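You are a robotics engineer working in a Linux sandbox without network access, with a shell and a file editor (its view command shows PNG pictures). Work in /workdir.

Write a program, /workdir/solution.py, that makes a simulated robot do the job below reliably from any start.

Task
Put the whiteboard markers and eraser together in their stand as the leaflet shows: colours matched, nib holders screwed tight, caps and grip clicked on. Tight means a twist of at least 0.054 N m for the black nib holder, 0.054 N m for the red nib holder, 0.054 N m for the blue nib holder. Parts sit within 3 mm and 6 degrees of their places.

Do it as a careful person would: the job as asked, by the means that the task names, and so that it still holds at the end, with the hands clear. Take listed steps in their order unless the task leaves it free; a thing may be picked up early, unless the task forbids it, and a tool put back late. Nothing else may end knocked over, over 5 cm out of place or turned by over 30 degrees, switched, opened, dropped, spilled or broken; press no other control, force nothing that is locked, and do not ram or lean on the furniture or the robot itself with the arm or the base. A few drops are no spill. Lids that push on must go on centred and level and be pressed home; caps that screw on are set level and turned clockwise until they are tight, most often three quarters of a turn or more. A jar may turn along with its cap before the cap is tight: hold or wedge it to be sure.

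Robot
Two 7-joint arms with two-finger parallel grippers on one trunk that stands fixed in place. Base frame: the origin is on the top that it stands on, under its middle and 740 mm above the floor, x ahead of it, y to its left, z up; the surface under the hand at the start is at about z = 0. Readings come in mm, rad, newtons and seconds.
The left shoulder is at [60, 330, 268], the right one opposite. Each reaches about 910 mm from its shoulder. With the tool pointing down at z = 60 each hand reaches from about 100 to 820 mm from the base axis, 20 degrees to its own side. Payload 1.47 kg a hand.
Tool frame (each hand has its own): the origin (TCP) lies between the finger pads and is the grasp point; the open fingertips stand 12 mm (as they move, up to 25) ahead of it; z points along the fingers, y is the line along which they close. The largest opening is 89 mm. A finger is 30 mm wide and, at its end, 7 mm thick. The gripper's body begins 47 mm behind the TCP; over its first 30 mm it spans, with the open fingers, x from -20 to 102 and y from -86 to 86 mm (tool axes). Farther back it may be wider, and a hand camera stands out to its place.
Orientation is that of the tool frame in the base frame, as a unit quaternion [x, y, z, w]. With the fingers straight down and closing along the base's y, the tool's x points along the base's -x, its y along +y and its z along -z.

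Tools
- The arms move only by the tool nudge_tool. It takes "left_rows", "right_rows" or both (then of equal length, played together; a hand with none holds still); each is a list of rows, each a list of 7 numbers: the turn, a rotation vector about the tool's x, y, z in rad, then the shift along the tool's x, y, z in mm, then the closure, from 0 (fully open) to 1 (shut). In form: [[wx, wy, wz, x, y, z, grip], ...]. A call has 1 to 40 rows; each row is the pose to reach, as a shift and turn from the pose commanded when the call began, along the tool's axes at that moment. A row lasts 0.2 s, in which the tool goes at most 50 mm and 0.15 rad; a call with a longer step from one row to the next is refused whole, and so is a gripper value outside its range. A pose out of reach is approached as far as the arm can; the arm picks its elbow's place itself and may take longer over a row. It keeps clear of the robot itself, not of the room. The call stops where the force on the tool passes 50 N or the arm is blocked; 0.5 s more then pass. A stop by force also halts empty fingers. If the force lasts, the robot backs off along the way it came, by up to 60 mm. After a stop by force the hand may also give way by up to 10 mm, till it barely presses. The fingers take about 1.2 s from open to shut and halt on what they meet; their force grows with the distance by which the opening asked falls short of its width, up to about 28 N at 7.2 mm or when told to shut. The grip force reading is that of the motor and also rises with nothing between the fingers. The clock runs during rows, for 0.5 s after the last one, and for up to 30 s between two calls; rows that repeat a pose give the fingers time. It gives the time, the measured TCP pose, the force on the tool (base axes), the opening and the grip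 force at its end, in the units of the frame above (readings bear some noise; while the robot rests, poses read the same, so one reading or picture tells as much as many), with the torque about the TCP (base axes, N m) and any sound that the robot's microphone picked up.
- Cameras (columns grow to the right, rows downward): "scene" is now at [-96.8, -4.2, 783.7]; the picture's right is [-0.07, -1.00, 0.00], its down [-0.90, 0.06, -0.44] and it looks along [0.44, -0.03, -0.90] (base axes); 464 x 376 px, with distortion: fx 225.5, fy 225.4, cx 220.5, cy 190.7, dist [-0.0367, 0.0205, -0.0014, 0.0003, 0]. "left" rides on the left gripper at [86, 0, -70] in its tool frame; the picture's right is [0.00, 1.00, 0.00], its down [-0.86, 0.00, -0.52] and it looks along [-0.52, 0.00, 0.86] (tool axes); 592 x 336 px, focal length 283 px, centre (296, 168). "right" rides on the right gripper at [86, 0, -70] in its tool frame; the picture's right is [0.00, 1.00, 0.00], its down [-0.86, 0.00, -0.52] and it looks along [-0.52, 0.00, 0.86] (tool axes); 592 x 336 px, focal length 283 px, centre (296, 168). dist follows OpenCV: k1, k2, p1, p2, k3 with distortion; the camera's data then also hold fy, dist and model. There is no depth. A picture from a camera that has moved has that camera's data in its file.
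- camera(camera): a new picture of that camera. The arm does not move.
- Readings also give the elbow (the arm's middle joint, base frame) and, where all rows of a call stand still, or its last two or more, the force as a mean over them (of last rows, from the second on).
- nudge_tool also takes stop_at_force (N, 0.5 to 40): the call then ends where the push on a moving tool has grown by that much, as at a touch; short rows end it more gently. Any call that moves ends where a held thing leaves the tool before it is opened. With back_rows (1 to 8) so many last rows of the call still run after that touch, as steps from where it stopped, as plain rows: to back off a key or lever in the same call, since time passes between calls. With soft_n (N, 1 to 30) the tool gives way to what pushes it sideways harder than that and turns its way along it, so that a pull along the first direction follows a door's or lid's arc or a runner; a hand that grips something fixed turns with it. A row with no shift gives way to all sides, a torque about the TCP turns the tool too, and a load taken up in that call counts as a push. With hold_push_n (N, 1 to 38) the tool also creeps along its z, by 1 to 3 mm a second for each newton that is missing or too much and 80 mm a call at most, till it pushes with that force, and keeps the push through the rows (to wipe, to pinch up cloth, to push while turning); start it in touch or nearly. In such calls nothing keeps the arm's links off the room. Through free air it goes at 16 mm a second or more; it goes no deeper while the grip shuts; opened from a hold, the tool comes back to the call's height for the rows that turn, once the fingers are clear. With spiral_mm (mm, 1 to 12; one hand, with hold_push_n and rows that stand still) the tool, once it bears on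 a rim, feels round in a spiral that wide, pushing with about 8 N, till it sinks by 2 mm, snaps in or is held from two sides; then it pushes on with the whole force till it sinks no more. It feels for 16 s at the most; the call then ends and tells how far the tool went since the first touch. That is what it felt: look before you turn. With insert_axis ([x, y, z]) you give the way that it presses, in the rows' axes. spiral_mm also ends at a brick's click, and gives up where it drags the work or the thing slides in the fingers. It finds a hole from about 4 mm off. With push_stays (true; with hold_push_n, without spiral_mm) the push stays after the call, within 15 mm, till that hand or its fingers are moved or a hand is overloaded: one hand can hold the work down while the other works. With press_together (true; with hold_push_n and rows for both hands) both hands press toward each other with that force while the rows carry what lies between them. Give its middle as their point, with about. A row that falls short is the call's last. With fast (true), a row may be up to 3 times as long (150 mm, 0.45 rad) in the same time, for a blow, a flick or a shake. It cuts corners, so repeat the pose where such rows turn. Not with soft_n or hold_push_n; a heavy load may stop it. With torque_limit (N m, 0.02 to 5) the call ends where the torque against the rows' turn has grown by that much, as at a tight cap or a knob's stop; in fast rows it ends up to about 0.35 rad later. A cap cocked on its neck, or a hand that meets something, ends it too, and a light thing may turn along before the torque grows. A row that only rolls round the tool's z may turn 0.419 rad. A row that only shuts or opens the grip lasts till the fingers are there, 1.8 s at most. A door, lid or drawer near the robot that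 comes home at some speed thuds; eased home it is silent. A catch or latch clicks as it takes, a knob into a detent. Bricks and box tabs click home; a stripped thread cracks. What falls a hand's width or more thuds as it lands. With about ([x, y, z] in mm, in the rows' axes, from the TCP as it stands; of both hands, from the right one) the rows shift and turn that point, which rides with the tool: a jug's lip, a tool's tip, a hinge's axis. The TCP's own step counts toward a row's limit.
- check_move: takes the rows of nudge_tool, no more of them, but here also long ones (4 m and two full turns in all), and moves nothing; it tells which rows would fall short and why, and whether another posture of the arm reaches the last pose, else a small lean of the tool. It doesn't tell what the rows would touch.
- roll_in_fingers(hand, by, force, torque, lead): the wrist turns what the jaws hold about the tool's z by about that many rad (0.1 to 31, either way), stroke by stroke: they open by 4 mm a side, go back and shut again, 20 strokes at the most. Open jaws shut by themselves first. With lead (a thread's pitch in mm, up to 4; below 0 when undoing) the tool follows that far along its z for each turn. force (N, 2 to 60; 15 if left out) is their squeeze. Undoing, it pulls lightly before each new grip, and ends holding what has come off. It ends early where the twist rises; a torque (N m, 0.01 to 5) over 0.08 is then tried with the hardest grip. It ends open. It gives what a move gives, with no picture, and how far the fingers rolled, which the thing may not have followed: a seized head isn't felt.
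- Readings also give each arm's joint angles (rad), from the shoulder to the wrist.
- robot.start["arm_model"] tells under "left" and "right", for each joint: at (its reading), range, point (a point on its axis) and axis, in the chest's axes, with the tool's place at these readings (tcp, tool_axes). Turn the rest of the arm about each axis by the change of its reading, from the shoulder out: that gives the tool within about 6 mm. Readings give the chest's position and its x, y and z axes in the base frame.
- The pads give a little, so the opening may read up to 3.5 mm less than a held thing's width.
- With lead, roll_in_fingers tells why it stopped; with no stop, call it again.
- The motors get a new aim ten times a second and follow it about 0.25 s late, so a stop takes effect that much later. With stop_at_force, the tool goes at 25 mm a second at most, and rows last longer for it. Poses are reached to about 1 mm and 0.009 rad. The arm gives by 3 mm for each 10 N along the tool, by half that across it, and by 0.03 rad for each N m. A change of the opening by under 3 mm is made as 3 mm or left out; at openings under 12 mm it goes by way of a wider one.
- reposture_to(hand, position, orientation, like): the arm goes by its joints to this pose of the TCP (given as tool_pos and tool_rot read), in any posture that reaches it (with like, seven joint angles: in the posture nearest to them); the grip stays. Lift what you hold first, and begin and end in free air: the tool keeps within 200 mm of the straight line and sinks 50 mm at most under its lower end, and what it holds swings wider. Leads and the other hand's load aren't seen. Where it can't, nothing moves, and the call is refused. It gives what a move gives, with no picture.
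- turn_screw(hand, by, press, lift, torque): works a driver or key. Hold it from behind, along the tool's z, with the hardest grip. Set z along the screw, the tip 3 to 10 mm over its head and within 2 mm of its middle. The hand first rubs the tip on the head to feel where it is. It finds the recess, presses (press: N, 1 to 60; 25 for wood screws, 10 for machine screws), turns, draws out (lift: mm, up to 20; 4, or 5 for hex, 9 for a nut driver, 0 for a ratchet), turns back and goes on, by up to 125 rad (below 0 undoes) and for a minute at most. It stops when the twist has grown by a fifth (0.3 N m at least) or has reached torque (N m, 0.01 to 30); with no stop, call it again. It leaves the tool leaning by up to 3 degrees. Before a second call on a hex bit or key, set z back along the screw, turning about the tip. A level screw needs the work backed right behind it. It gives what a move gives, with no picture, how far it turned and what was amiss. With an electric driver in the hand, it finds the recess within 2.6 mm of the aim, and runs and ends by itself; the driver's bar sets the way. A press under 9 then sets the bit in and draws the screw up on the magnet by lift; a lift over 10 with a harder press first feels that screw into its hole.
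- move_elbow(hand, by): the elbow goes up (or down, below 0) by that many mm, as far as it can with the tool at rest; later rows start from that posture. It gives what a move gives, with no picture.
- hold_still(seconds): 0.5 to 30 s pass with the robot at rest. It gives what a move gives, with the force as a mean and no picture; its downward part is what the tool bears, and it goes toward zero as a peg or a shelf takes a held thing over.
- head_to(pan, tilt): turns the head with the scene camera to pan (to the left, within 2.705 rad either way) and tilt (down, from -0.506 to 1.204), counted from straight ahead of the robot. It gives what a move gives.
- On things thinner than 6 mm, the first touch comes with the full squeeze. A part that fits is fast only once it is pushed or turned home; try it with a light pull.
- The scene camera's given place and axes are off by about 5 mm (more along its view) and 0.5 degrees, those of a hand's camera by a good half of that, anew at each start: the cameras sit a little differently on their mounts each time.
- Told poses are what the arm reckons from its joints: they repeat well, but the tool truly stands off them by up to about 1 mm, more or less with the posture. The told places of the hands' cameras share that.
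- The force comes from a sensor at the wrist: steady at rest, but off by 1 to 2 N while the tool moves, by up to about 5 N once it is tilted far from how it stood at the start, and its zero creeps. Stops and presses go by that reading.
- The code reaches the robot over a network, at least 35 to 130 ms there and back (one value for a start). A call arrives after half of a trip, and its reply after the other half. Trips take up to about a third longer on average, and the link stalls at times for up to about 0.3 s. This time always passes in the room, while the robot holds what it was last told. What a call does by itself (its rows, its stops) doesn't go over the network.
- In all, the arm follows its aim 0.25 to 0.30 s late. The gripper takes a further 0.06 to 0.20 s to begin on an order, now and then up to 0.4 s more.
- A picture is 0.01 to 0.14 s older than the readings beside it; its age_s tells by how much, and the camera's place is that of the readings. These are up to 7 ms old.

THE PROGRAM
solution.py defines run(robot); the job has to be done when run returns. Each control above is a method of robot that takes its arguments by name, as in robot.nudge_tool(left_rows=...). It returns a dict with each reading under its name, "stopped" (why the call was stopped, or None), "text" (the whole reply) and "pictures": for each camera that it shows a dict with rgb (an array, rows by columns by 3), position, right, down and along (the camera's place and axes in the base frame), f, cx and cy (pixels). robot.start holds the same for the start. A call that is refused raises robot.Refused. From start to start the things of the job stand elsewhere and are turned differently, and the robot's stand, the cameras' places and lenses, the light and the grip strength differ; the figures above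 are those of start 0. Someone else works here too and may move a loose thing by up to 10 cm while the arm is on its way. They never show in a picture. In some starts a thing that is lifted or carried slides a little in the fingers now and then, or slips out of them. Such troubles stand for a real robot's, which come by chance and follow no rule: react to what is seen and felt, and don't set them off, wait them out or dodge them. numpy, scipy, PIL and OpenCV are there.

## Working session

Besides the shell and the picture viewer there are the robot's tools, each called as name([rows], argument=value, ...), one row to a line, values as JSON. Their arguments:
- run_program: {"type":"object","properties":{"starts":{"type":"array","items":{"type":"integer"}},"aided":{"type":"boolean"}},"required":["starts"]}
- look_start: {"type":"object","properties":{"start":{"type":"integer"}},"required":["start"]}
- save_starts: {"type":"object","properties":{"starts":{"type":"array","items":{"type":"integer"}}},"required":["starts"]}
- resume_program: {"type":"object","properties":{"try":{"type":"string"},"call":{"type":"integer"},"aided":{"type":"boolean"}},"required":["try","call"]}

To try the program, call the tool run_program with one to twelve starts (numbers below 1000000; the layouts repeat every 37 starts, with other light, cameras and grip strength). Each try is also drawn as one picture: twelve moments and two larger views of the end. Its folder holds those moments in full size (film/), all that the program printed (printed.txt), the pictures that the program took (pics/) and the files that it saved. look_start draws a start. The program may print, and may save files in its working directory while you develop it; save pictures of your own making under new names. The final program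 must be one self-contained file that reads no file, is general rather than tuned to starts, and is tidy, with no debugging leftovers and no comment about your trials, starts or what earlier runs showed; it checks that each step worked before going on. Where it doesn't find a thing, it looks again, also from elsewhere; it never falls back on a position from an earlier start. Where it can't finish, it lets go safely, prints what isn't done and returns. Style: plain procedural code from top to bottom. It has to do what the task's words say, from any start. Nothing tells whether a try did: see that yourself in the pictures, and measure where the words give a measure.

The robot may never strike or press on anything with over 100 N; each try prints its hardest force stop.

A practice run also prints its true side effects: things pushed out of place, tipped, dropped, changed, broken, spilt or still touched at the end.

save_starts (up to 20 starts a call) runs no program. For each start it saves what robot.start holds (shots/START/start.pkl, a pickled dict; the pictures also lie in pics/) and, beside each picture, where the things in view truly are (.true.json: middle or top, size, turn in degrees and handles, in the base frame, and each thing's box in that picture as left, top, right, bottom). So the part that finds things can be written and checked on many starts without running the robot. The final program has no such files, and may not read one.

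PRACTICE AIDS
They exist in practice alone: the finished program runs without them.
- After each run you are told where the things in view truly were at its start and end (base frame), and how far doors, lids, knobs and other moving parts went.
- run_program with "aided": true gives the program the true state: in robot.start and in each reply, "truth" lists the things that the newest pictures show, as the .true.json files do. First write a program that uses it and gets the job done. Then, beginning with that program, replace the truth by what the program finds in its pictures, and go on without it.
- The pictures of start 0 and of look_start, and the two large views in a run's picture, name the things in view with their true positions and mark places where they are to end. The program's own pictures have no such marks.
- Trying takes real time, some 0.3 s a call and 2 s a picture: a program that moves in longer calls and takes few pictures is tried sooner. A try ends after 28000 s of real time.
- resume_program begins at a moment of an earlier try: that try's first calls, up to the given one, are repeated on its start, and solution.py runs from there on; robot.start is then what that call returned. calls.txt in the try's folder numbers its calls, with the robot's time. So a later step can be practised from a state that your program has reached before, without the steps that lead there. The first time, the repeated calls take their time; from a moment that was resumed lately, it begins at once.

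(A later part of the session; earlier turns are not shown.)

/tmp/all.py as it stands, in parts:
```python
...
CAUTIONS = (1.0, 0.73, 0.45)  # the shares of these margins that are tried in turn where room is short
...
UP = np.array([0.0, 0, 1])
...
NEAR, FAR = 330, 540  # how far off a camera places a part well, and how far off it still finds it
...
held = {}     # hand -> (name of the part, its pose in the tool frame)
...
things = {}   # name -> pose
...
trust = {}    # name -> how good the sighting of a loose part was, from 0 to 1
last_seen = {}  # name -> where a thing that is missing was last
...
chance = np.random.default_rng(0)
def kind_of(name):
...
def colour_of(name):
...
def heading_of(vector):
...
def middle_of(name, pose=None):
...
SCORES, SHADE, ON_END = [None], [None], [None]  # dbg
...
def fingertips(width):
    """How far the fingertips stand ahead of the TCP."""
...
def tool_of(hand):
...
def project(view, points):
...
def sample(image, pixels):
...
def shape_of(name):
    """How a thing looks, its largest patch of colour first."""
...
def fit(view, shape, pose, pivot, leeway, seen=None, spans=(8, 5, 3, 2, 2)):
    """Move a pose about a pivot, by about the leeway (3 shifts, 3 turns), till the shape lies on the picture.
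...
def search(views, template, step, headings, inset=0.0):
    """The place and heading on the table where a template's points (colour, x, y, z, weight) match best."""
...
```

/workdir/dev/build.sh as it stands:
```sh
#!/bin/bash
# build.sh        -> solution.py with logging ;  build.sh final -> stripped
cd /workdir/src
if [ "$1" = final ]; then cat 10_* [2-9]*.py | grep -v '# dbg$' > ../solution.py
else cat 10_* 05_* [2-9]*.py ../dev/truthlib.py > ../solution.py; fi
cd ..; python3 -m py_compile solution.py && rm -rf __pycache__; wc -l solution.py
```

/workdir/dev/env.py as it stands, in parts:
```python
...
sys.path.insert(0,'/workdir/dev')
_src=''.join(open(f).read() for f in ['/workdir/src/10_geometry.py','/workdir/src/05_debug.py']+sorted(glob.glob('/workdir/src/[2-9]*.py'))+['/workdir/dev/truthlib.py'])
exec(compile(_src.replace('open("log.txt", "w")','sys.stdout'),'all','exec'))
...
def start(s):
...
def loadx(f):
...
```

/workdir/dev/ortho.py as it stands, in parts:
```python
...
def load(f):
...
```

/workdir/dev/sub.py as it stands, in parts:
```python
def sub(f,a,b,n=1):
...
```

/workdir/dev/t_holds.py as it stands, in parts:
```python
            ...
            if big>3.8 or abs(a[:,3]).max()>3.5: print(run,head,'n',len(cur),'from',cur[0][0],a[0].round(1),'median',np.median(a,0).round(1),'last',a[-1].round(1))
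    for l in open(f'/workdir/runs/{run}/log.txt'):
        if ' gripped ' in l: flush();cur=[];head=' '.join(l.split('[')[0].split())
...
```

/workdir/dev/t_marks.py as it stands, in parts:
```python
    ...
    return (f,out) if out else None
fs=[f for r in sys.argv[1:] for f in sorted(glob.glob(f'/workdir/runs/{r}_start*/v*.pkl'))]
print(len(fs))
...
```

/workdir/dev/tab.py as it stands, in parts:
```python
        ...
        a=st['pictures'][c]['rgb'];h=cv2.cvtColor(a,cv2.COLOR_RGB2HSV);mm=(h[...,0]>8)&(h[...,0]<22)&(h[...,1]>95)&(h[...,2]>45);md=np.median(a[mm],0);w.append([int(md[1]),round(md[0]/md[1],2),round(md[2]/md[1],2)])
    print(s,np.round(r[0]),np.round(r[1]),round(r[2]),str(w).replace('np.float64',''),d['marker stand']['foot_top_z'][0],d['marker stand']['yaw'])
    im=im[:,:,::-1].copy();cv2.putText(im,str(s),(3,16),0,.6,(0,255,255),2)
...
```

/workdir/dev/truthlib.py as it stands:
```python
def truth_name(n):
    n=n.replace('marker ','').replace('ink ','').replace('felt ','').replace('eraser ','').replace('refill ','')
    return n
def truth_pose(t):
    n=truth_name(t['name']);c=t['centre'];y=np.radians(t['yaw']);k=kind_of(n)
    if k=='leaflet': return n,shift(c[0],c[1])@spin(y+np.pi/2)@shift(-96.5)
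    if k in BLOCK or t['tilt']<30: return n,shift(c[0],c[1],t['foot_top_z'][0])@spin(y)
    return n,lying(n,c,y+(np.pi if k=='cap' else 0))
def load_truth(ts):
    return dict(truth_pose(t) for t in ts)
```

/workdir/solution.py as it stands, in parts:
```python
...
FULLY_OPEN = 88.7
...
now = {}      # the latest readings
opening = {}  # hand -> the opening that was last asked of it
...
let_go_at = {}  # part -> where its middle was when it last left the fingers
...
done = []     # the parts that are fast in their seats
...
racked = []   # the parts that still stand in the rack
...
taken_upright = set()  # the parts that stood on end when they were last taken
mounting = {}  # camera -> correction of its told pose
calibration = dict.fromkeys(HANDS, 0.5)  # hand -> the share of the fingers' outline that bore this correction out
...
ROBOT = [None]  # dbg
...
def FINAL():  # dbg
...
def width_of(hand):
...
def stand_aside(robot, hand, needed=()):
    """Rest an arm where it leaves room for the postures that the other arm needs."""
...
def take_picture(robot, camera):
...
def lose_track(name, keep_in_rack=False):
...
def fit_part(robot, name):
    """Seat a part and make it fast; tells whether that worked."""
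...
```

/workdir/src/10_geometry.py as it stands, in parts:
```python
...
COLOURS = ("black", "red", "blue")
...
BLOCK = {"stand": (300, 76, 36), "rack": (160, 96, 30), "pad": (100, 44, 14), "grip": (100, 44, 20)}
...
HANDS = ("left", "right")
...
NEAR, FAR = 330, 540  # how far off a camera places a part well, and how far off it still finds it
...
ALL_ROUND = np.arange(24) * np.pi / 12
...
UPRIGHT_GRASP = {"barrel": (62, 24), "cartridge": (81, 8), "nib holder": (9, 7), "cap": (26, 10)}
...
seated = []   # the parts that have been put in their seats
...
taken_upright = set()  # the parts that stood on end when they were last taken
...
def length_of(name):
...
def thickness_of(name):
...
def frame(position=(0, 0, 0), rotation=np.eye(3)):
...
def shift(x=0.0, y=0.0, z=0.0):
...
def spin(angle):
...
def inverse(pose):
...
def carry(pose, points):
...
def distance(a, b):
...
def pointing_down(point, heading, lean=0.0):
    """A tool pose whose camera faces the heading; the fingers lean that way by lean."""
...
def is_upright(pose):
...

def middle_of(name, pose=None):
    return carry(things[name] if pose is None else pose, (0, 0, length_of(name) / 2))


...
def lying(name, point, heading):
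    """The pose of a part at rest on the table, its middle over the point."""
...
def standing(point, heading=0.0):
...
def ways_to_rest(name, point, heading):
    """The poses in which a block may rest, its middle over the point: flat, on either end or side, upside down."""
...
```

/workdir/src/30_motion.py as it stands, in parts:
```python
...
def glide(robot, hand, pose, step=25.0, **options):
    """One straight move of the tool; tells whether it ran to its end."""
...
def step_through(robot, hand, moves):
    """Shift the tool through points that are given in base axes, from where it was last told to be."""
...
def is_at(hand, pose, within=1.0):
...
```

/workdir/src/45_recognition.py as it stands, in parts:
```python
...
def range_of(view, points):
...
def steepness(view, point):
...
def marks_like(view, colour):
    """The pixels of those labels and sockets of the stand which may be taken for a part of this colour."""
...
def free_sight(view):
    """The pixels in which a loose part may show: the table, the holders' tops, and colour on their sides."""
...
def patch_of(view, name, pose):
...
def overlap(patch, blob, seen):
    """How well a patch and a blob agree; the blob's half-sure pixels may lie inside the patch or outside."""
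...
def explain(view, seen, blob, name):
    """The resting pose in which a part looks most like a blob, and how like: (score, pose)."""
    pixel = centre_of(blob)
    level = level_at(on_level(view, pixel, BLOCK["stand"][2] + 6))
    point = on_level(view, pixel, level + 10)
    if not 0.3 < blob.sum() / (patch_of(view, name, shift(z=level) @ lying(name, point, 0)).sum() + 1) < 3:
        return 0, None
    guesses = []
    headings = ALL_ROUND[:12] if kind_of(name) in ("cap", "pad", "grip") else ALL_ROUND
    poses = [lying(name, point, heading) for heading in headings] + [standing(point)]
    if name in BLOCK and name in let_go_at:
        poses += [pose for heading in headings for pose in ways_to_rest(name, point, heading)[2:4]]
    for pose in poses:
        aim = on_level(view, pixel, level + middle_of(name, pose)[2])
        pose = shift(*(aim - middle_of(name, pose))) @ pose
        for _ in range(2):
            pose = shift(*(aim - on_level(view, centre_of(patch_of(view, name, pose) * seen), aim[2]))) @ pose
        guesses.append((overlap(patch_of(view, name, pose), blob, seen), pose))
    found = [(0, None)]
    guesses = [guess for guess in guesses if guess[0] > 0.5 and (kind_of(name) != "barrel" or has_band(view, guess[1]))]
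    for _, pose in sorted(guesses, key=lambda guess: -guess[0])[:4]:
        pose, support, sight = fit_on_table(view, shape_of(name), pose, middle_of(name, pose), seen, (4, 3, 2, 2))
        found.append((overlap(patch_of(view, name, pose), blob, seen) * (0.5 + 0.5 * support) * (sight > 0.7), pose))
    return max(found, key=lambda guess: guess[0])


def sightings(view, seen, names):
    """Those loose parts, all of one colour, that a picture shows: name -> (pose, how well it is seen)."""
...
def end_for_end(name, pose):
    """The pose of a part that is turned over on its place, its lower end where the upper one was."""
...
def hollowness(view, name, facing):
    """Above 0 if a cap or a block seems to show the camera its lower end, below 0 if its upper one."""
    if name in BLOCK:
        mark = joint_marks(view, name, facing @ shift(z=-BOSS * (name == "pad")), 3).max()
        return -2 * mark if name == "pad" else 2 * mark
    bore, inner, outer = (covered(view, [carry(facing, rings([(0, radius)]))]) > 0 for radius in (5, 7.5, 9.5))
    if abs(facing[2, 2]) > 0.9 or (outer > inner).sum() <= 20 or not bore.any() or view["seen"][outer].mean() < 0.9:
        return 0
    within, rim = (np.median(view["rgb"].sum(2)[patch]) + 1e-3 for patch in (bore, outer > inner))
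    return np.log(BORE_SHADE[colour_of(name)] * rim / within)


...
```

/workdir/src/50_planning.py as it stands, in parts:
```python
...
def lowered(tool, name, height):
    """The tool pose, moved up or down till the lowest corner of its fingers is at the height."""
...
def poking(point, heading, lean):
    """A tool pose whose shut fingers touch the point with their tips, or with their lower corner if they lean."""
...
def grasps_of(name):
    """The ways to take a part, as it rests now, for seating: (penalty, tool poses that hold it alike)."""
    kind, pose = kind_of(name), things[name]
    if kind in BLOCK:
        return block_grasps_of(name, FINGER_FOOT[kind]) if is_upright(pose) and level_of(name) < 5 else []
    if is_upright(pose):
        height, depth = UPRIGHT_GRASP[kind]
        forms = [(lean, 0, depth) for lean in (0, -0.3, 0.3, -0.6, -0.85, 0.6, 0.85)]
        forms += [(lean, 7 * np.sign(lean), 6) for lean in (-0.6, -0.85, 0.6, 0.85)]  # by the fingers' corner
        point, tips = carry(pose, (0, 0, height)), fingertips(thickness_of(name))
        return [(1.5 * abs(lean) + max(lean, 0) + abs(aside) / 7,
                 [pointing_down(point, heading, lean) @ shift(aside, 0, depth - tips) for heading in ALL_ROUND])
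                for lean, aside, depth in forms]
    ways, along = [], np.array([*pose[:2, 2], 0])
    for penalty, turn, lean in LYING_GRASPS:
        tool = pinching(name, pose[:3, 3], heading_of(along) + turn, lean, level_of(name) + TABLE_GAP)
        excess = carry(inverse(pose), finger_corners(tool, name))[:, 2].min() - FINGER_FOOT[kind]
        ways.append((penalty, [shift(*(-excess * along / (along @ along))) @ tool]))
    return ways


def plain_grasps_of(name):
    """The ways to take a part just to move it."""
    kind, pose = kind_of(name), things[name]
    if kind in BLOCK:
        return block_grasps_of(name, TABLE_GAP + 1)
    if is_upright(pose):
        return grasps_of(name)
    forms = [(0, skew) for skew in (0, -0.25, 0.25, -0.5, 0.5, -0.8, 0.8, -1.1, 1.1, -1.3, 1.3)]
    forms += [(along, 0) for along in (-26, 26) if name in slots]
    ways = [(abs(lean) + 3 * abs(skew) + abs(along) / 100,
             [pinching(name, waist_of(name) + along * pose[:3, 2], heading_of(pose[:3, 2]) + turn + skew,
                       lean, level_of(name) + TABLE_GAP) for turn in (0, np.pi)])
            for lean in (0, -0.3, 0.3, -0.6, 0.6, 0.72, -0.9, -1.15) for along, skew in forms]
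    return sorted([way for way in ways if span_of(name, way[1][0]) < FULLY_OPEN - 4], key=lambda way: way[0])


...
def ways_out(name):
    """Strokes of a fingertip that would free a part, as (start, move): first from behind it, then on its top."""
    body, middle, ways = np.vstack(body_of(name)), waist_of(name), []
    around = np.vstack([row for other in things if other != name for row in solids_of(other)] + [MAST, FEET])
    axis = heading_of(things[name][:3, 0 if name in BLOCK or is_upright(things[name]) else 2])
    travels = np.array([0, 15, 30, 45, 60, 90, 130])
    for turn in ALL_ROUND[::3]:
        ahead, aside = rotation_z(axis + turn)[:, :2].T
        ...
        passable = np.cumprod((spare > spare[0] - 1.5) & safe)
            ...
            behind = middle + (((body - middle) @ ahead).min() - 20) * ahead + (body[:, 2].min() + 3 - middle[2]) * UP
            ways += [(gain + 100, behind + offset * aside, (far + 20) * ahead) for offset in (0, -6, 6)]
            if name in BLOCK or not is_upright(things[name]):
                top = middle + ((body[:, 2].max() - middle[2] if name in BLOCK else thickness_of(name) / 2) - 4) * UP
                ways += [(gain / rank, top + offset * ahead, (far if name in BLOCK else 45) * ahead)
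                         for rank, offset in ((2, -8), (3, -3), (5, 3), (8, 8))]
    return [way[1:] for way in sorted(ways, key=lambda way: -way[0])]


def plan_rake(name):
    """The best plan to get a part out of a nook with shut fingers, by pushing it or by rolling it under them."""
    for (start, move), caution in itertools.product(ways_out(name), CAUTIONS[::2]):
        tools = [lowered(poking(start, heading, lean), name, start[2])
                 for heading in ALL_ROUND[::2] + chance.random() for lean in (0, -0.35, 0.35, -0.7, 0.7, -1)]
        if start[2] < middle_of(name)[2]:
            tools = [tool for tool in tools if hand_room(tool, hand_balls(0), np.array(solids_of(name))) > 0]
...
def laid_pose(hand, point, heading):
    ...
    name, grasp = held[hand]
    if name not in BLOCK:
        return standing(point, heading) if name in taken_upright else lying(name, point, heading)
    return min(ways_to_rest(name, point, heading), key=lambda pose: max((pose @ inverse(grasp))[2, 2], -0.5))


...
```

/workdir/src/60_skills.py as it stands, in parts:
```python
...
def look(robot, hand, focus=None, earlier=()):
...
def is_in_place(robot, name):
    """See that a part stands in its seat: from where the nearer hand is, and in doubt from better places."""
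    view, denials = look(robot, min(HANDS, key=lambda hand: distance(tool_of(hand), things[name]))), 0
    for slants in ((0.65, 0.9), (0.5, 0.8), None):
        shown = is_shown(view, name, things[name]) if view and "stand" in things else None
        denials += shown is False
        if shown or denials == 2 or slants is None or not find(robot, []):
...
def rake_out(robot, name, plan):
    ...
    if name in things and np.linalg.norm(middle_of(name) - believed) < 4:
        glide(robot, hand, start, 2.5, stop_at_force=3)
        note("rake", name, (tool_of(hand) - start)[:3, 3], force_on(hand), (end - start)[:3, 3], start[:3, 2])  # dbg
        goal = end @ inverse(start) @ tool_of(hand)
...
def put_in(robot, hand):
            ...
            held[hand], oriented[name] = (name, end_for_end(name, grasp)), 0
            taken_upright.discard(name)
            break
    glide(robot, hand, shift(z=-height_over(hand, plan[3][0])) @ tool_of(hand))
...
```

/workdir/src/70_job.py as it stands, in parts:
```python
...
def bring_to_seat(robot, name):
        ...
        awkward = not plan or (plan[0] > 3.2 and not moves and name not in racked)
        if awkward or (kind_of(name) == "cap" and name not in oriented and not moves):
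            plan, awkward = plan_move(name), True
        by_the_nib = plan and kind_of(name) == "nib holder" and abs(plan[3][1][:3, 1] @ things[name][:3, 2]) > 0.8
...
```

View /workdir/view/a.png

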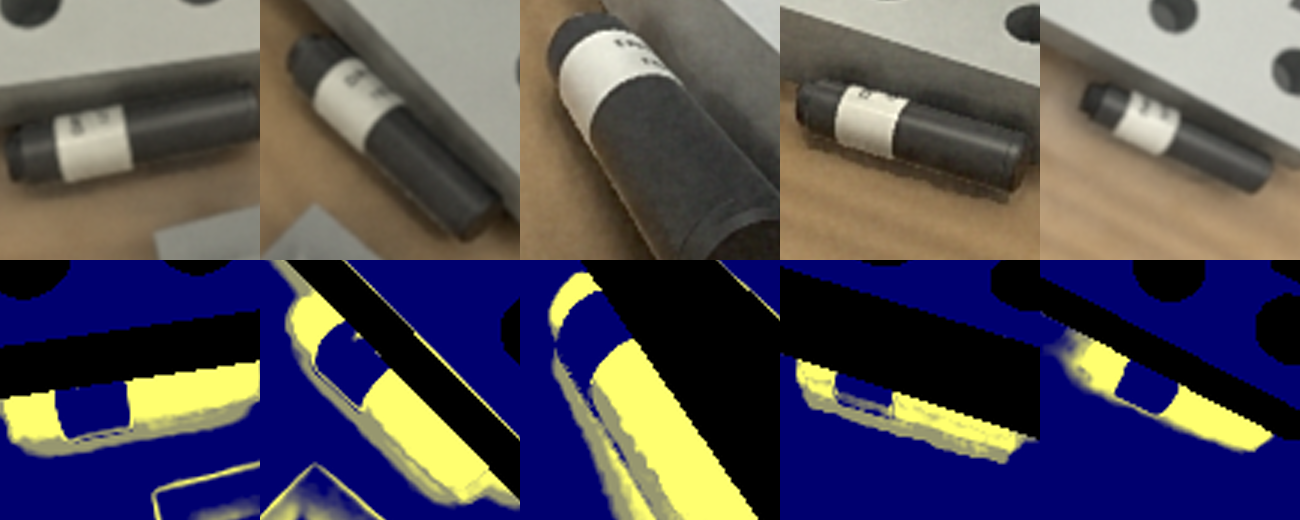

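```bash
cd /workdir; awk '$1>39 && $1<200' runs/062_start893/log.txt | grep -vE "bear|follow|hollow|find |noted (pad|grip|red|blue|black (cap|nib))| tap " | sed 's/np.float64//g; s/  */ /g' | awk '/hold/{n++; if(n%6!=1) next} {print}' | cut -c1-110 | head -44; echo; grep -E "rake|gripped|laid|noted .* cartridge|plan .* cartridge" runs/062_start890/log.txt | sed 's/np.float64//g; s/  */ /g' | awk '$1>280 && $1<620' | cut -c1-120 | head -44
```

```text
 39.6 DROP black barrel [377.1 202.9 287. ]
 40.8 * nudge_tool None ['heard: thud']
 40.8 hold black barrel [ -3.43 42.2 233.7 ] 118 w 28.3 nudge_tool
 42.1 LOST black barrel [377.2 202.9 286.8]
 42.1 off the way left the held thing left the tool [-0.63 -0.7 0.77 2.28 0.47 1.43 -0.87] [-0.64 -0.71 0.77 2
 50.4 picture 6 left
 50.4 shown black barrel 0.05
 50.4 shown black barrel 0.02
 52.9 picture 7 left
 52.9 shown black barrel 0.00
 60.9 picture 8 left
 66.0 picture 9 left
 66.0 shown black barrel 0.00
 66.0 shown black barrel 0.00
 66.0 noted black barrel ['[-2.1 0.8 0.5]'] r 447 
 66.0 plan black barrel right (0.0, (0.84), (0.55))
 80.1 picture 10 right
 80.1 tracked black barrel 0.6265060240963856 0.7345132743362832
 80.1 noted black barrel ['[-1. -2.8 0.5]'] r 168 
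 87.2 gripped black barrel right 20.5 [-0.61 0.52 -0.21] [-0.1 -0.3 0. ]
 98.0 hold black barrel [11.42 0.07 11.61] 37 w 20.5 nudge_tool
 98.0 picture 11 right
 101.2 down barrel True [-0.54 -0.33 22.69] [-0.3 0.4 0.4] 20.5
 114.8 down barrel False [-5.74 -5.93 -4.91] [-0.7 0.2 -0.2] 20.5
 116.7 picture 12 right
 118.2 hold black barrel [14.5 0.37 12.9 ] 45 w 20.5 nudge_tool
 118.2 picture 13 right
 122.8 down barrel True [-0.15 0.5 17.39] [0.1 0.4 0.6] 20.5
 134.0 down barrel False [-3.25 -6.7 -4.91] [ 0.2 0.2 -0.2] 20.5
 135.2 picture 14 right
 136.6 hold black barrel [21.11 -0.09 12.9 ] 58 w 20.5 nudge_tool
 136.6 picture 15 right
 142.6 down barrel False [-1.2 0.22 -4.71] [0. 0.2 0.4] 20.5
 148.7 hold black barrel [21.45 -0.75 12.95] -17 w 20.5 reposture_to
 155.0 picture 16 right
 155.0 bare 0.020 18595.0
 159.1 hold black barrel [21.15 -0.1 12.73] -58 w 20.5 nudge_tool
 165.9 picture 17 right
 165.9 bare 0.021 18974.0
 169.0 hold black barrel [20.81 -0.06 12.42] -58 w 20.5 nudge_tool
 173.2 picture 18 right
 173.2 bare 0.020 18763.0
 177.1 hold black barrel [20.64 0.38 11.89] -58 w 20.5 nudge_tool
 183.3 picture 19 right

 293.4 plan red cartridge left (0.45, (0.41), (0.48))
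 312.0 gripped red cartridge left 12.0 [ 0.16 0.17 -0.08] [-0.1 -0.4 -0.6]
 322.5 noted red cartridge ['[-0.2 -0.6 -0. ]'] r 285 
 322.5 plan red cartridge None (0.45, (0.41), (0.48))
 336.2 gripped pad left 44.0 [0.58 0.09 0.63] [-0.2 -0.9 -0.3]
 339.7 noted red cartridge ['[-0.7 -1.6 0. ]'] r 235 
 348.2 laid pad [380. 50. 0.]
 348.2 plan red cartridge None (0.0, (0.17), (0.4))
 357.9 gripped pad left 44.0 [-0.39 -0.01 -0.07] [-0.2 -0.9 -0.5]
 359.7 noted red cartridge ['[-0.7 -1.6 0. ]'] r 236 
 362.3 noted red cartridge ['[-0.3 -0.9 0. ]'] r 209 
 371.1 laid pad [380. 50. 0.]
 371.1 plan red cartridge None (0.0, (0.21), (0.39))
 391.2 noted red cartridge ['[ 1.1 0.5 -0. ]'] r 186 
 396.8 rake red cartridge [ 0.46 -1.02 3.48] [ 0.3 -0.4 0.7] [31.88 31.76 0. ] [-0.36 0.53 -0.76]
 399.4 raked red cartridge [ 0.58 -1.08 2.98] [ 0.2 0. -0.2]
 414.7 noted red cartridge ['[-0.4 -0.9 -0. ]'] r 319 
 414.7 plan red cartridge None (0.0, (0.21), (0.39))
 429.8 noted red cartridge ['[ 1.6 0.2 -0. ]'] r 186 
 435.2 rake red cartridge [ 1.69 -0.81 3.68] [ 0.3 -0.3 0.3] [32.59 31.03 0. ] [-0.32 0.56 -0.76]
 436.3 raked red cartridge [-27.4 -29.44 3.58] [ 0.3 -0.1 -0.4]
 450.7 noted red cartridge ['[-0. -0.8 -0. ]'] r 319 
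 450.7 plan red cartridge None (0.0, (0.21), (0.39))
 460.8 noted red cartridge ['[ 0.8 2.8 -0. ]'] r 183 
 465.8 rake red cartridge [1.11 1.38 3.35] [ 0.5 -1. -0.2] [32.85 30.76 0. ] [-0.51 -0.67 -0.54]
 468.4 raked red cartridge [1.36 3.22 2.85] [ 0.2 -0.6 -1.1]
 475.2 noted red cartridge ['[-1.2 1.2 -0. ]'] r 270 
 475.2 plan red cartridge None (0.0, (0.21), (0.39))
 481.8 noted red cartridge ['[ 0.7 1.2 -0. ]'] r 182 
 486.8 rake red cartridge [1.75 1.47 3.05] [ 0.2 -0.4 0.2] [31.74 31.9 0. ] [-0.68 -0.5 -0.54]
 489.4 raked red cartridge [1.5 1.07 2.85] [ 0.1 -0.6 -0.7]
 496.5 noted red cartridge ['[-0.7 0.7 -0. ]'] r 259 
 496.5 plan red cartridge None (0.0, (0.21), (0.39))
 502.9 noted red cartridge ['[ 0.5 -1.4 -0. ]'] r 149 
 508.8 rake red cartridge [ 0.54 -0.31 2.28] [ 0.3 -0.7 -0.4] [31.9 31.74 0. ] [-0.5 -0.41 -0.76]
 511.0 raked red cartridge [-11.16 -12.05 3.18] [ 0.3 -0.5 -0.1]
 516.0 noted red cartridge ['[ 0.1 -0.6 -0. ]'] r 311 
 516.0 plan red cartridge left (0.2, (0.36), (0.61))
 520.5 noted red cartridge ['[-0.3 1.5 -0. ]'] r 192 
 520.5 plan red cartridge left (0.0, (0.35), (0.54))
 522.5 noted red cartridge ['[-0.1 1.1 -0. ]'] r 183 
 528.1 gripped red cartridge left 11.6 [-0.18 0.29 -0.2 ] [-0.6 -0.6 -0.2]
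 549.2 plan blue cartridge right (0.45, (0.49), (0.33))
 572.5 gripped blue cartridge right 12.0 [0.44 0.12 0.32] [ 0.2 0. -0.1]
```

```bash
cd /workdir; cat > /tmp/e4.py <<'EOF'
exec(open('/workdir/dev/sub.py').read())
sub('45_recognition.py','''    found = [(0, None)]
''','''    found, least_sight = [(0, None)], 0.35 if name in last_seen else 0.7  # a dropped part may lie against a holder
''')
sub('45_recognition.py','''        found.append((overlap(patch_of(view, name, pose), blob, seen) * (0.5 + 0.5 * support) * (sight > 0.7), pose))
''','''        if sight > least_sight:
            found.append((overlap(patch_of(view, name, pose), blob, seen) * (0.5 + 0.5 * support), pose))
''')
EOF
python /tmp/e4.py; cat > dev/t_bb2.py <<'EOF'
# t_bb2.py run name first last : sightings of one part in a range of pictures
import sys
exec(open('/workdir/dev/env.py').read())
def note(*a): pass
run,name=sys.argv[1:3]; tn={'barrel':'marker barrel','cap':'marker cap','cartridge':'ink cartridge'}.get(kind_of(name),kind_of(name)); tn=colour_of(name)+' '+tn
import multiprocessing as mp
def job(i):
    v,d,T=loadx(f'/workdir/runs/{run}/v{i:03d}.pkl'); trust.clear(); things.pop(name,None); last_seen[name]=np.zeros(3)
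    if 'stand' not in things or name in [h[0] for h in held.values()]: return
    seen=free_sight(v)*(1-marks_like(v,colour_of(name)))
    c=[t['centre'] for t in d['truth'] if t['name']==tn]; c=np.array(c[0]) if c else None
    r=sightings(v,seen,[name])
    if name in r: p,w=r[name]; return '%d r%.0f err %s hd %.0f worth %.2f score %.2f'%(i,range_of(v,middle_of(name,p)),(middle_of(name,p)-c).round(1) if c is not None else middle_of(name,p).round(),np.degrees(heading_of(p[:3,2])),w,SCORES[0][name][0])
    if c is not None and range_of(v,c)<FAR and sample(v['seen'],project(v,c[None])[None])[0,0]>.5: return '%d r%.0f -'%(i,range_of(v,c))
with mp.Pool(2) as p: print(' | '.join(filter(None,p.map(job,range(int(sys.argv[3]),int(sys.argv[4]))))))
EOF
python dev/t_bb2.py 062_start897 "black barrel" 10 110 | sed 's/  */ /g'
```

```text
10 r311 - | 12 r296 - | 15 r382 - | 16 r292 err [ 1.1 -0.2 0.5] hd -91 worth 0.33 score 0.93 | 20 r323 err [0.8 1.1 0.5] hd -91 worth 0.32 score 0.86 | 21 r221 - | 22 r293 err [3.4 1.2 0.5] hd -97 worth 0.19 score 0.76 | 23 r230 err [ 8.6 -4.9 0.5] hd -91 worth 0.34 score 0.80 | 24 r235 - | 26 r517 err [ -28.7 -374.1 0.5] hd -104 worth 0.06 score 0.64 | 27 r322 - | 29 r412 err [1.7 1.7 0.5] hd -90 worth 0.18 score 0.78 | 31 r409 - | 39 r301 - | 41 r469 - | 43 r358 err [1.9 0.3 0.5] hd -91 worth 0.29 score 0.92 | 46 r454 err [ 1.1 -1.9 0.5] hd -91 worth 0.11 score 0.58 | 47 r439 err [ 2. -0.6 0.5] hd -91 worth 0.21 score 0.91 | 48 r531 - | 51 r289 - | 52 r184 - | 53 r221 - | 55 r210 err [1. 0.8 0.5] hd -91 worth 0.29 score 0.80 | 56 r246 err [1.3 1.3 0.5] hd -91 worth 0.29 score 0.79 | 58 r271 - | 60 r413 err [0.7 1.9 0.5] hd -91 worth 0.24 score 0.88 | 61 r529 err [-0.5 -0.2 0.5] hd -92 worth 0.14 score 0.93 | 62 r420 err [ 2.1 -1.2 0.5] hd -91 worth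 0.18 score 0.64 | 71 r485 err [ 2.4 -1.7 0.5] hd -91 worth 0.15 score 0.70 | 72 r403 - | 73 r394 err [ 0.8 -2. 0.5] hd -91 worth 0.18 score 0.68 | 77 r455 - | 79 r564 err [ -7.2 -334.8 0.5] hd 65 worth 0.26 score 0.68 | 86 r433 err [ 2.6 -0.3 0.5] hd -91 worth 0.22 score 0.94 | 88 r487 err [ 0.2 -0.5 0.5] hd -92 worth 0.19 score 0.94 | 89 r227 err [ 1. -0.3 0.5] hd -92 worth 0.22 score 0.74 | 90 r301 - | 91 r287 - | 93 r521 err [2.6 6.1 0.5] hd -90 worth 0.17 score 0.77 | 94 r550 err [-0.8 0.3 0.5] hd -92 worth 0.11 score 0.70 | 96 r249 err [ 1.2 -0.1 0.5] hd -91 worth 0.41 score 0.78 | 97 r293 - | 98 r509 err [0.7 0.8 0.5] hd -91 worth 0.10 score 0.95 | 101 r503 - | 106 r436 -
```

```bash
cd /workdir; cat > /tmp/e5.py <<'EOF'
exec(open('/workdir/dev/sub.py').read())
# standing caps
sub('45_recognition.py','''    if abs(facing[2, 2]) > 0.9 or (outer > inner).sum() <= 20 or''','''    if (outer > inner).sum() <= 20 or''')
sub('10_geometry.py','''def middle_of(name, pose=None):''','''def is_upside_down(pose):
    return pose[2, 2] < -0.9


def middle_of(name, pose=None):''')
sub('50_planning.py','''    if is_upright(pose):
        height, depth = UPRIGHT_GRASP[kind]''','''    if is_upside_down(pose):
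        return []
    if is_upright(pose):
        height, depth = UPRIGHT_GRASP[kind]''')
sub('50_planning.py','''        return grasps_of(name)
    forms = [(0, skew)''','''        return grasps_of(name)
    if is_upside_down(pose):  # taken aslant, it is laid flat by a quarter turn of the hand
        point, back = carry(pose, (0, 0, length_of(name) - 14)), shift(z=-3 - fingertips(thickness_of(name)))
        return [(0, [pointing_down(point, heading, lean) @ back for heading in ALL_ROUND]) for lean in (-0.8, 0.8)]
    forms = [(0, skew)''')
sub('50_planning.py','''    if name not in BLOCK:
        return standing(point, heading) if name in taken_upright else lying(name, point, heading)
    return min(ways_to_rest(name, point, heading), key=lambda pose: max((pose @ inverse(grasp))[2, 2], -0.5))
''','''    if name in BLOCK:
        return min(ways_to_rest(name, point, heading), key=lambda pose: max((pose @ inverse(grasp))[2, 2], -0.5))
    if name in taken_upright:
        return standing(point, heading) if grasp[2, 2] < 0 else end_for_end(name, standing(point, heading))
    return lying(name, point, heading) @ spin(-heading_of(grasp[2, :2]))
''')
sub('60_skills.py','''            taken_upright.discard(name)
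            break''','''            break''')
# dropped long parts are laid flat first
sub('70_job.py','''        if awkward or (kind_of(name) == "cap" and name not in oriented and not moves):
''','''        may_lean = name in slots and not is_upright(things[name])
        if awkward or (not moves and (may_lean or (kind_of(name) == "cap" and name not in oriented))):
''')
# slanted check
sub('60_skills.py','''    """See that a part stands in its seat: from where the nearer hand is, and in doubt from better places."""
    view, denials = look(robot, min(HANDS, key=lambda hand: distance(tool_of(hand), things[name]))), 0
''','''    """See that a part stands in its seat: from where the nearer hand is, and in doubt from better places."""
    view, denials = look(robot, min(HANDS, key=lambda hand: distance(tool_of(hand), things[name]))), 0
    if name in slots and steepness(view, middle_of(name)) > 0.93:  # from there, one that leans on its seat looks alike
        view = None
''')
EOF
python /tmp/e5.py; cat > dev/t_hollow2.py <<'EOF'
# hollowness of standing caps: flipped ones (open) and seated ones (closed)
import sys
exec(open('/workdir/dev/env.py').read())
def note(*a): pass
import multiprocessing as mp
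def job(f):
    v,d,T=loadx(f); out=[]
    if v['camera']=='scene': return out
    for t in d['truth'] or []:
        if t['name'].endswith('marker cap') and (t['tilt']<5 or t['tilt']>175):
            name=t['name'].replace('marker ','')
            if name in [h[0] for h in held.values()]: continue
            c=np.array(t['centre']); 
            if range_of(v,c)>NEAR or steepness(v,c)<.5: continue
            pose=shift(*c)@shift(z=-18)
            pose,sup,si=fit(v,shape_of(name),pose,frame(c),(4,4,0,0,0,0))
            if si<.7 or sup<.3: continue
            h=hollowness(v,name,end_for_end(name,pose))
            if h: out.append((name,t['tilt']>90,round(float(h),2),round(float(steepness(v,c)),2),f[14:]))
    return out
fs=[f for r in sys.argv[1:] for f in sorted(glob.glob(f'/workdir/runs/{r}_start*/v*.pkl'))]
with mp.Pool(2) as p: R=[x for o in p.map(job,fs,20) for x in o]
for c in COLOURS:
    for o in(False,True):
        v=sorted(x[2] for x in R if x[0]==c+' cap' and x[1]==o)
        if v: print(c,'open' if o else 'closed',len(v),v[:5],v[len(v)//2],v[-5:])
print([x for x in R if (x[2]>0)!=x[1]])
EOF
python dev/t_hollow2.py 062 059 | cut -c1-600; python dev/lint.py
python - <<'EOF' 2>&1 | tail -3
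import re,glob
exec(open('/workdir/dev/env.py').read())
# steepness of the first look after seating, for barrels and cartridges from the rack
out=[]
for d in sorted(glob.glob('/workdir/runs/059_start*'))[:6]:
    L=open(d+'/log.txt').read().splitlines()
    for k,l in enumerate(L):
        m=re.search(r' down (barrel|cartridge)',l)
        if m:
            nxt=[x for x in L[k+1:k+40] if ' picture ' in x or ' down ' in x]
            if nxt and 'picture' in nxt[0]:
                v,dd,T=loadx(d+'/v%03d.pkl'%int(nxt[0].split()[2])); n=seated[-1] if seated else None
                if n: out.append(round(float(steepness(v,middle_of(n))),2))
print(sorted(out))
EOF
```

```text
black closed 161 [-1.35, -1.32, -1.32, -1.31, -1.25] -1.12 [-0.96, -0.94, -0.93, -0.93, -0.8]
red closed 124 [-0.61, -0.6, -0.59, -0.59, -0.58] -0.53 [-0.5, -0.47, -0.47, -0.46, -0.46]
red open 13 [1.27, 1.39, 1.39, 1.43, 1.58] 1.7 [1.72, 1.82, 1.88, 1.89, 2.07]
blue closed 94 [-0.62, -0.59, -0.58, -0.58, -0.58] -0.54 [-0.5, -0.5, -0.49, -0.49, -0.48]
blue open 3 [1.01, 1.06, 1.38] 1.06 [1.01, 1.06, 1.38]
[]
unused globals ['run']
[0.71, 0.81, 0.81, 0.81, 0.81, 0.82, 0.89, 0.89, 0.89, 0.89, 0.89, 0.89, 0.89, 0.89, 0.9, 0.9, 0.9, 0.95, 0.95, 0.95, 0.95, 0.95, 0.95, 0.95, 0.95, 0.95, 0.95, 0.95, 0.95, 0.98, 0.98, 0.98, 0.98, 0.98, 0.98, 1.0]
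```

```bash
cd /workdir; cat > /tmp/e6.py <<'EOF'
exec(open('/workdir/dev/sub.py').read())
sub('60_skills.py','''    if name in slots and steepness(view, middle_of(name)) > 0.93:  # from there, one that leans on its seat looks alike
        view = None
''','''    if kind_of(name) == "cartridge" and steepness(view, middle_of(name)) > 0.97:
        view = None  # from straight above, one that leans on its barrel looks the same
''')
sub('50_planning.py','''    """Strokes of a fingertip that would free a part, as (start, move): first from behind it, then on its top."""
''','''    """Strokes of a fingertip that would free a part, as (start, move, leans): from behind it, else on its top."""
''')
sub('50_planning.py','''    travels = np.array([0, 15, 30, 45, 60, 90, 130])
''','''    travels, leans = np.array([0, 15, 30, 45, 60, 90, 130]), (0, -0.35, 0.35, -0.7, 0.7, -1)
''')
sub('50_planning.py','''            ways += [(gain + 100, behind + offset * aside, (far + 20) * ahead) for offset in (0, -6, 6)]
''','''            gain *= chance.uniform(0.6, 1)  # so that a stroke that does no good isn't all that is ever tried
            ways += [(gain + 100, behind + offset * aside, (far + 20) * ahead, leans) for offset in (0, -6, 6)]
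''')
sub('50_planning.py','''                ways += [(gain / rank, top + offset * ahead, (far if name in BLOCK else 45) * ahead)
                         for rank, offset in ((2, -8), (3, -3), (5, 3), (8, 8))]
''','''                move = (far if name in BLOCK or abs(np.sin(turn)) < 0.5 else 45) * ahead
                ways += [(gain / rank / handicap, top + offset * ahead, move, some)
                         for rank, offset in ((2, -8), (3, -3), (5, 3), (8, 8))
                         for handicap, some in ((1, leans[:1]), (3, leans[1:]))]
''')
sub('50_planning.py','''    for (start, move), caution in itertools.product(ways_out(name), CAUTIONS[::2]):
        tools = [lowered(poking(start, heading, lean), name, start[2])
                 for heading in ALL_ROUND[::2] + chance.random() for lean in (0, -0.35, 0.35, -0.7, 0.7, -1)]
''','''    for (start, move, leans), caution in itertools.product(ways_out(name), CAUTIONS[::2]):
        tools = [lowered(poking(start, heading, lean), name, start[2])
                 for heading in ALL_ROUND[::2] + chance.random() for lean in leans]
''')
sub('60_skills.py','''        glide(robot, hand, start, 2.5, stop_at_force=3)
''','''        if not glide(robot, hand, start, 2.5, stop_at_force=3) and is_at(hand, start, 9):
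            step_through(robot, hand, [-2 * UP])  # on the part's top: bear down enough to take it along
''')
EOF
python /tmp/e6.py; python dev/lint.py; grep -n "def rake_out" -A22 src/60_skills.py; sed -n 205,232p src/30_motion.py
```

```text
unused globals ['run']
183:def rake_out(robot, name, plan):
184-    """Push or roll a part to where the fingers can get round it; afterwards it has to be found anew."""
185-    (_, hand, _, (above, start, end)), believed = plan, middle_of(name)
186-    set_fingers(robot, hand, 0)
187-    if not arrive(robot, plan):
188-        return
189-    look(robot, hand, name)
190-    if name in things and np.linalg.norm(middle_of(name) - believed) < 4:
191-        if not glide(robot, hand, start, 2.5, stop_at_force=3) and is_at(hand, start, 9):
192-            step_through(robot, hand, [-2 * UP])  # on the part's top: bear down enough to take it along
193-        note("rake", name, (tool_of(hand) - start)[:3, 3], force_on(hand), (end - start)[:3, 3], start[:3, 2])  # dbg
194-        goal = end @ inverse(start) @ tool_of(hand)
195-        if not is_at(hand, start, 9) or not glide(robot, hand, goal, 5, stop_at_force=7):
196-            shunned.append(plan)
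197-        note("raked", name, (tool_of(hand) - end)[:3, 3], force_on(hand))  # dbg
198-        glide(robot, hand, above @ inverse(start) @ tool_of(hand), 12)
199-        lose_track(name)
200-
201-
202-def release(robot, hand, name, pose, way_out):
203-    """Open the fingers from a part that now rests at the pose, and draw them away."""
204-    held.pop(hand, None)
205-    things[name], trust[name], let_go_at[name] = pose, 1, middle_of(name, pose)
    chains = [options[-1]]
    for many, pose, later in zip(options[-2::-1], poses[-2::-1], poses[:0:-1]):
        change = np.linalg.norm(chains[0][:, None] - many[None], axis=2)
        allowed = 0.25 + distance(pose, later) / 130 + 1.5 * np.linalg.norm(turn_between(pose, later))
        alike = change.min(1) < allowed
        chains = [many[change.argmin(1)[alike]]] + [chain[alike] for chain in chains]
    if not len(chains[0]):
        return None
    costs = (strain(hand, chains[0]) + strain(hand, chains[-1])) / 2
    costs += 0.06 * np.linalg.norm(chains[0] - joints_of(hand), axis=1)
    order = np.flatnonzero(costs < 3.5)
    for _, arm, chain, way in shunned:
        if distance(way[0], poses[0]) < 80:
            costs += 0.6 * (np.linalg.norm(turn_between(way[0], poses[0])) < 0.1)
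            costs += 1.0 * (arm == hand) * (abs(chains[0] - chain[0]).max(1) < 0.35)
    order = order[np.argsort(costs[order])]
    order = order[np.unique((np.linspace(0, 1, 20) ** 2 * (len(order) - 1)).astype(int))] if len(order) else order
    for many in chains[::-1]:
        if len(order):
            spare = clearances(hand, many[order], balls, solids, COLUMN[OTHER[hand]], caution).min(1)
            costs[order] += 0.02 * np.clip(15 - spare, 0, None)
            order = order[spare > 0]
    if not len(order):
        return None
    best = order[np.argmin(costs[order])]
    return costs[best] + 8 * (1 - caution), [many[best] for many in chains]
```

```bash
cd /workdir; cat > dev/mk_resume.py <<'EOF'
# mk_resume.py "run:picture:name" ... : debug build that restores the state at one of these pictures and fits that part
import sys,pickle,base64,subprocess
import numpy as np
S={}
for a in sys.argv[1:]:
    run,pic,name=a.split(':'); d=pickle.load(open(f'/workdir/runs/{run}/v{int(pic):03d}.pkl','rb'))
    cams=[l.split() for l in open(f'/workdir/runs/{run}/calls.txt') if 'camera' in l]
    print(a,'call',cams[int(pic)-1][0],'time',cams[int(pic)-1][1],d['now']['time'])
    last=[l for l in open(f'/workdir/runs/{run}/log.txt') if (' LOST '+name in l) and float(l.split()[0])<d['now']['time']]
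    at=np.array(last[-1].split('[')[1].split(']')[0].split(),float) if last else None
    c=[t['centre'] for t in d['truth'] if t['name'].replace('marker ','').replace('ink ','')==name]
    S[round(d['now']['time'])]=dict({k:d[k] for k in('things','held','room','slots','mounting','done','racked','seated')},name=name,at=at,near=np.array(c[0]) if c else at)
subprocess.run(['/workdir/dev/build.sh'])
open('/workdir/solution.py','a').write('''

import base64
STATES = pickle.loads(base64.b64decode(%r))


def run(robot):
    ROBOT[0] = robot
    now.update({key: value for key, value in robot.start.items() if key != "pictures"})
    state = STATES[min(STATES, key=lambda t: abs(t - now["time"]))]
    for key in ("things", "held", "room", "slots", "mounting"):
        globals()[key].update(state[key])
    done[:], racked[:], seated[:] = state["done"], state["racked"], state["seated"]
    calibration.update(left=1, right=1)
    opening.update({hand: FULLY_OPEN if width_of(hand) > 85 else width_of(hand) for hand in HANDS})
    name = state["name"]
    lose_track(name)
    last_seen[name] = state["near"]
    if state["at"] is not None: let_go_at[name] = state["at"]
    note("=====", name)
    print(name, fit_part(robot, name))
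    for hand in HANDS: stand_aside(robot, hand)
    take_picture(robot, "scene"); note("FINAL", FINAL())
''' % base64.b64encode(pickle.dumps(S)))
EOF
grep -E " picture " runs/062_start890/log.txt | awk '$1>320 && $1<324'; grep -E " picture " runs/062_start886/log.txt | awk '$1>1397 && $1<1412'; grep -c arm_model src/*.py | grep -v ":0"
```

```text
 322.5 picture 26 left
1397.9 picture 76 right
1399.4 picture 77 right
1403.2 picture 78 right
1409.6 picture 79 right
src/05_debug.py:1
```

```bash
cd /workdir; python dev/mk_resume.py "062_start897:10:black barrel" "062_start890:26:red cartridge" "062_start893:140:red cap" "062_start893:9:black barrel" "062_start893:128:red cap" "062_start886:78:red cap"
```

```text
2418 solution.py
062_start897:10:black barrel call 61 time 99.0 98.9
062_start890:26:red cartridge call 182 time 322.6 322.5
062_start893:140:red cap call 1075 time 1662.9 1662.9
062_start893:9:black barrel call 42 time 66.1 66.0
062_start893:128:red cap call 976 time 1518.3 1518.2
062_start886:78:red cap call 864 time 1403.3 1403.2
```

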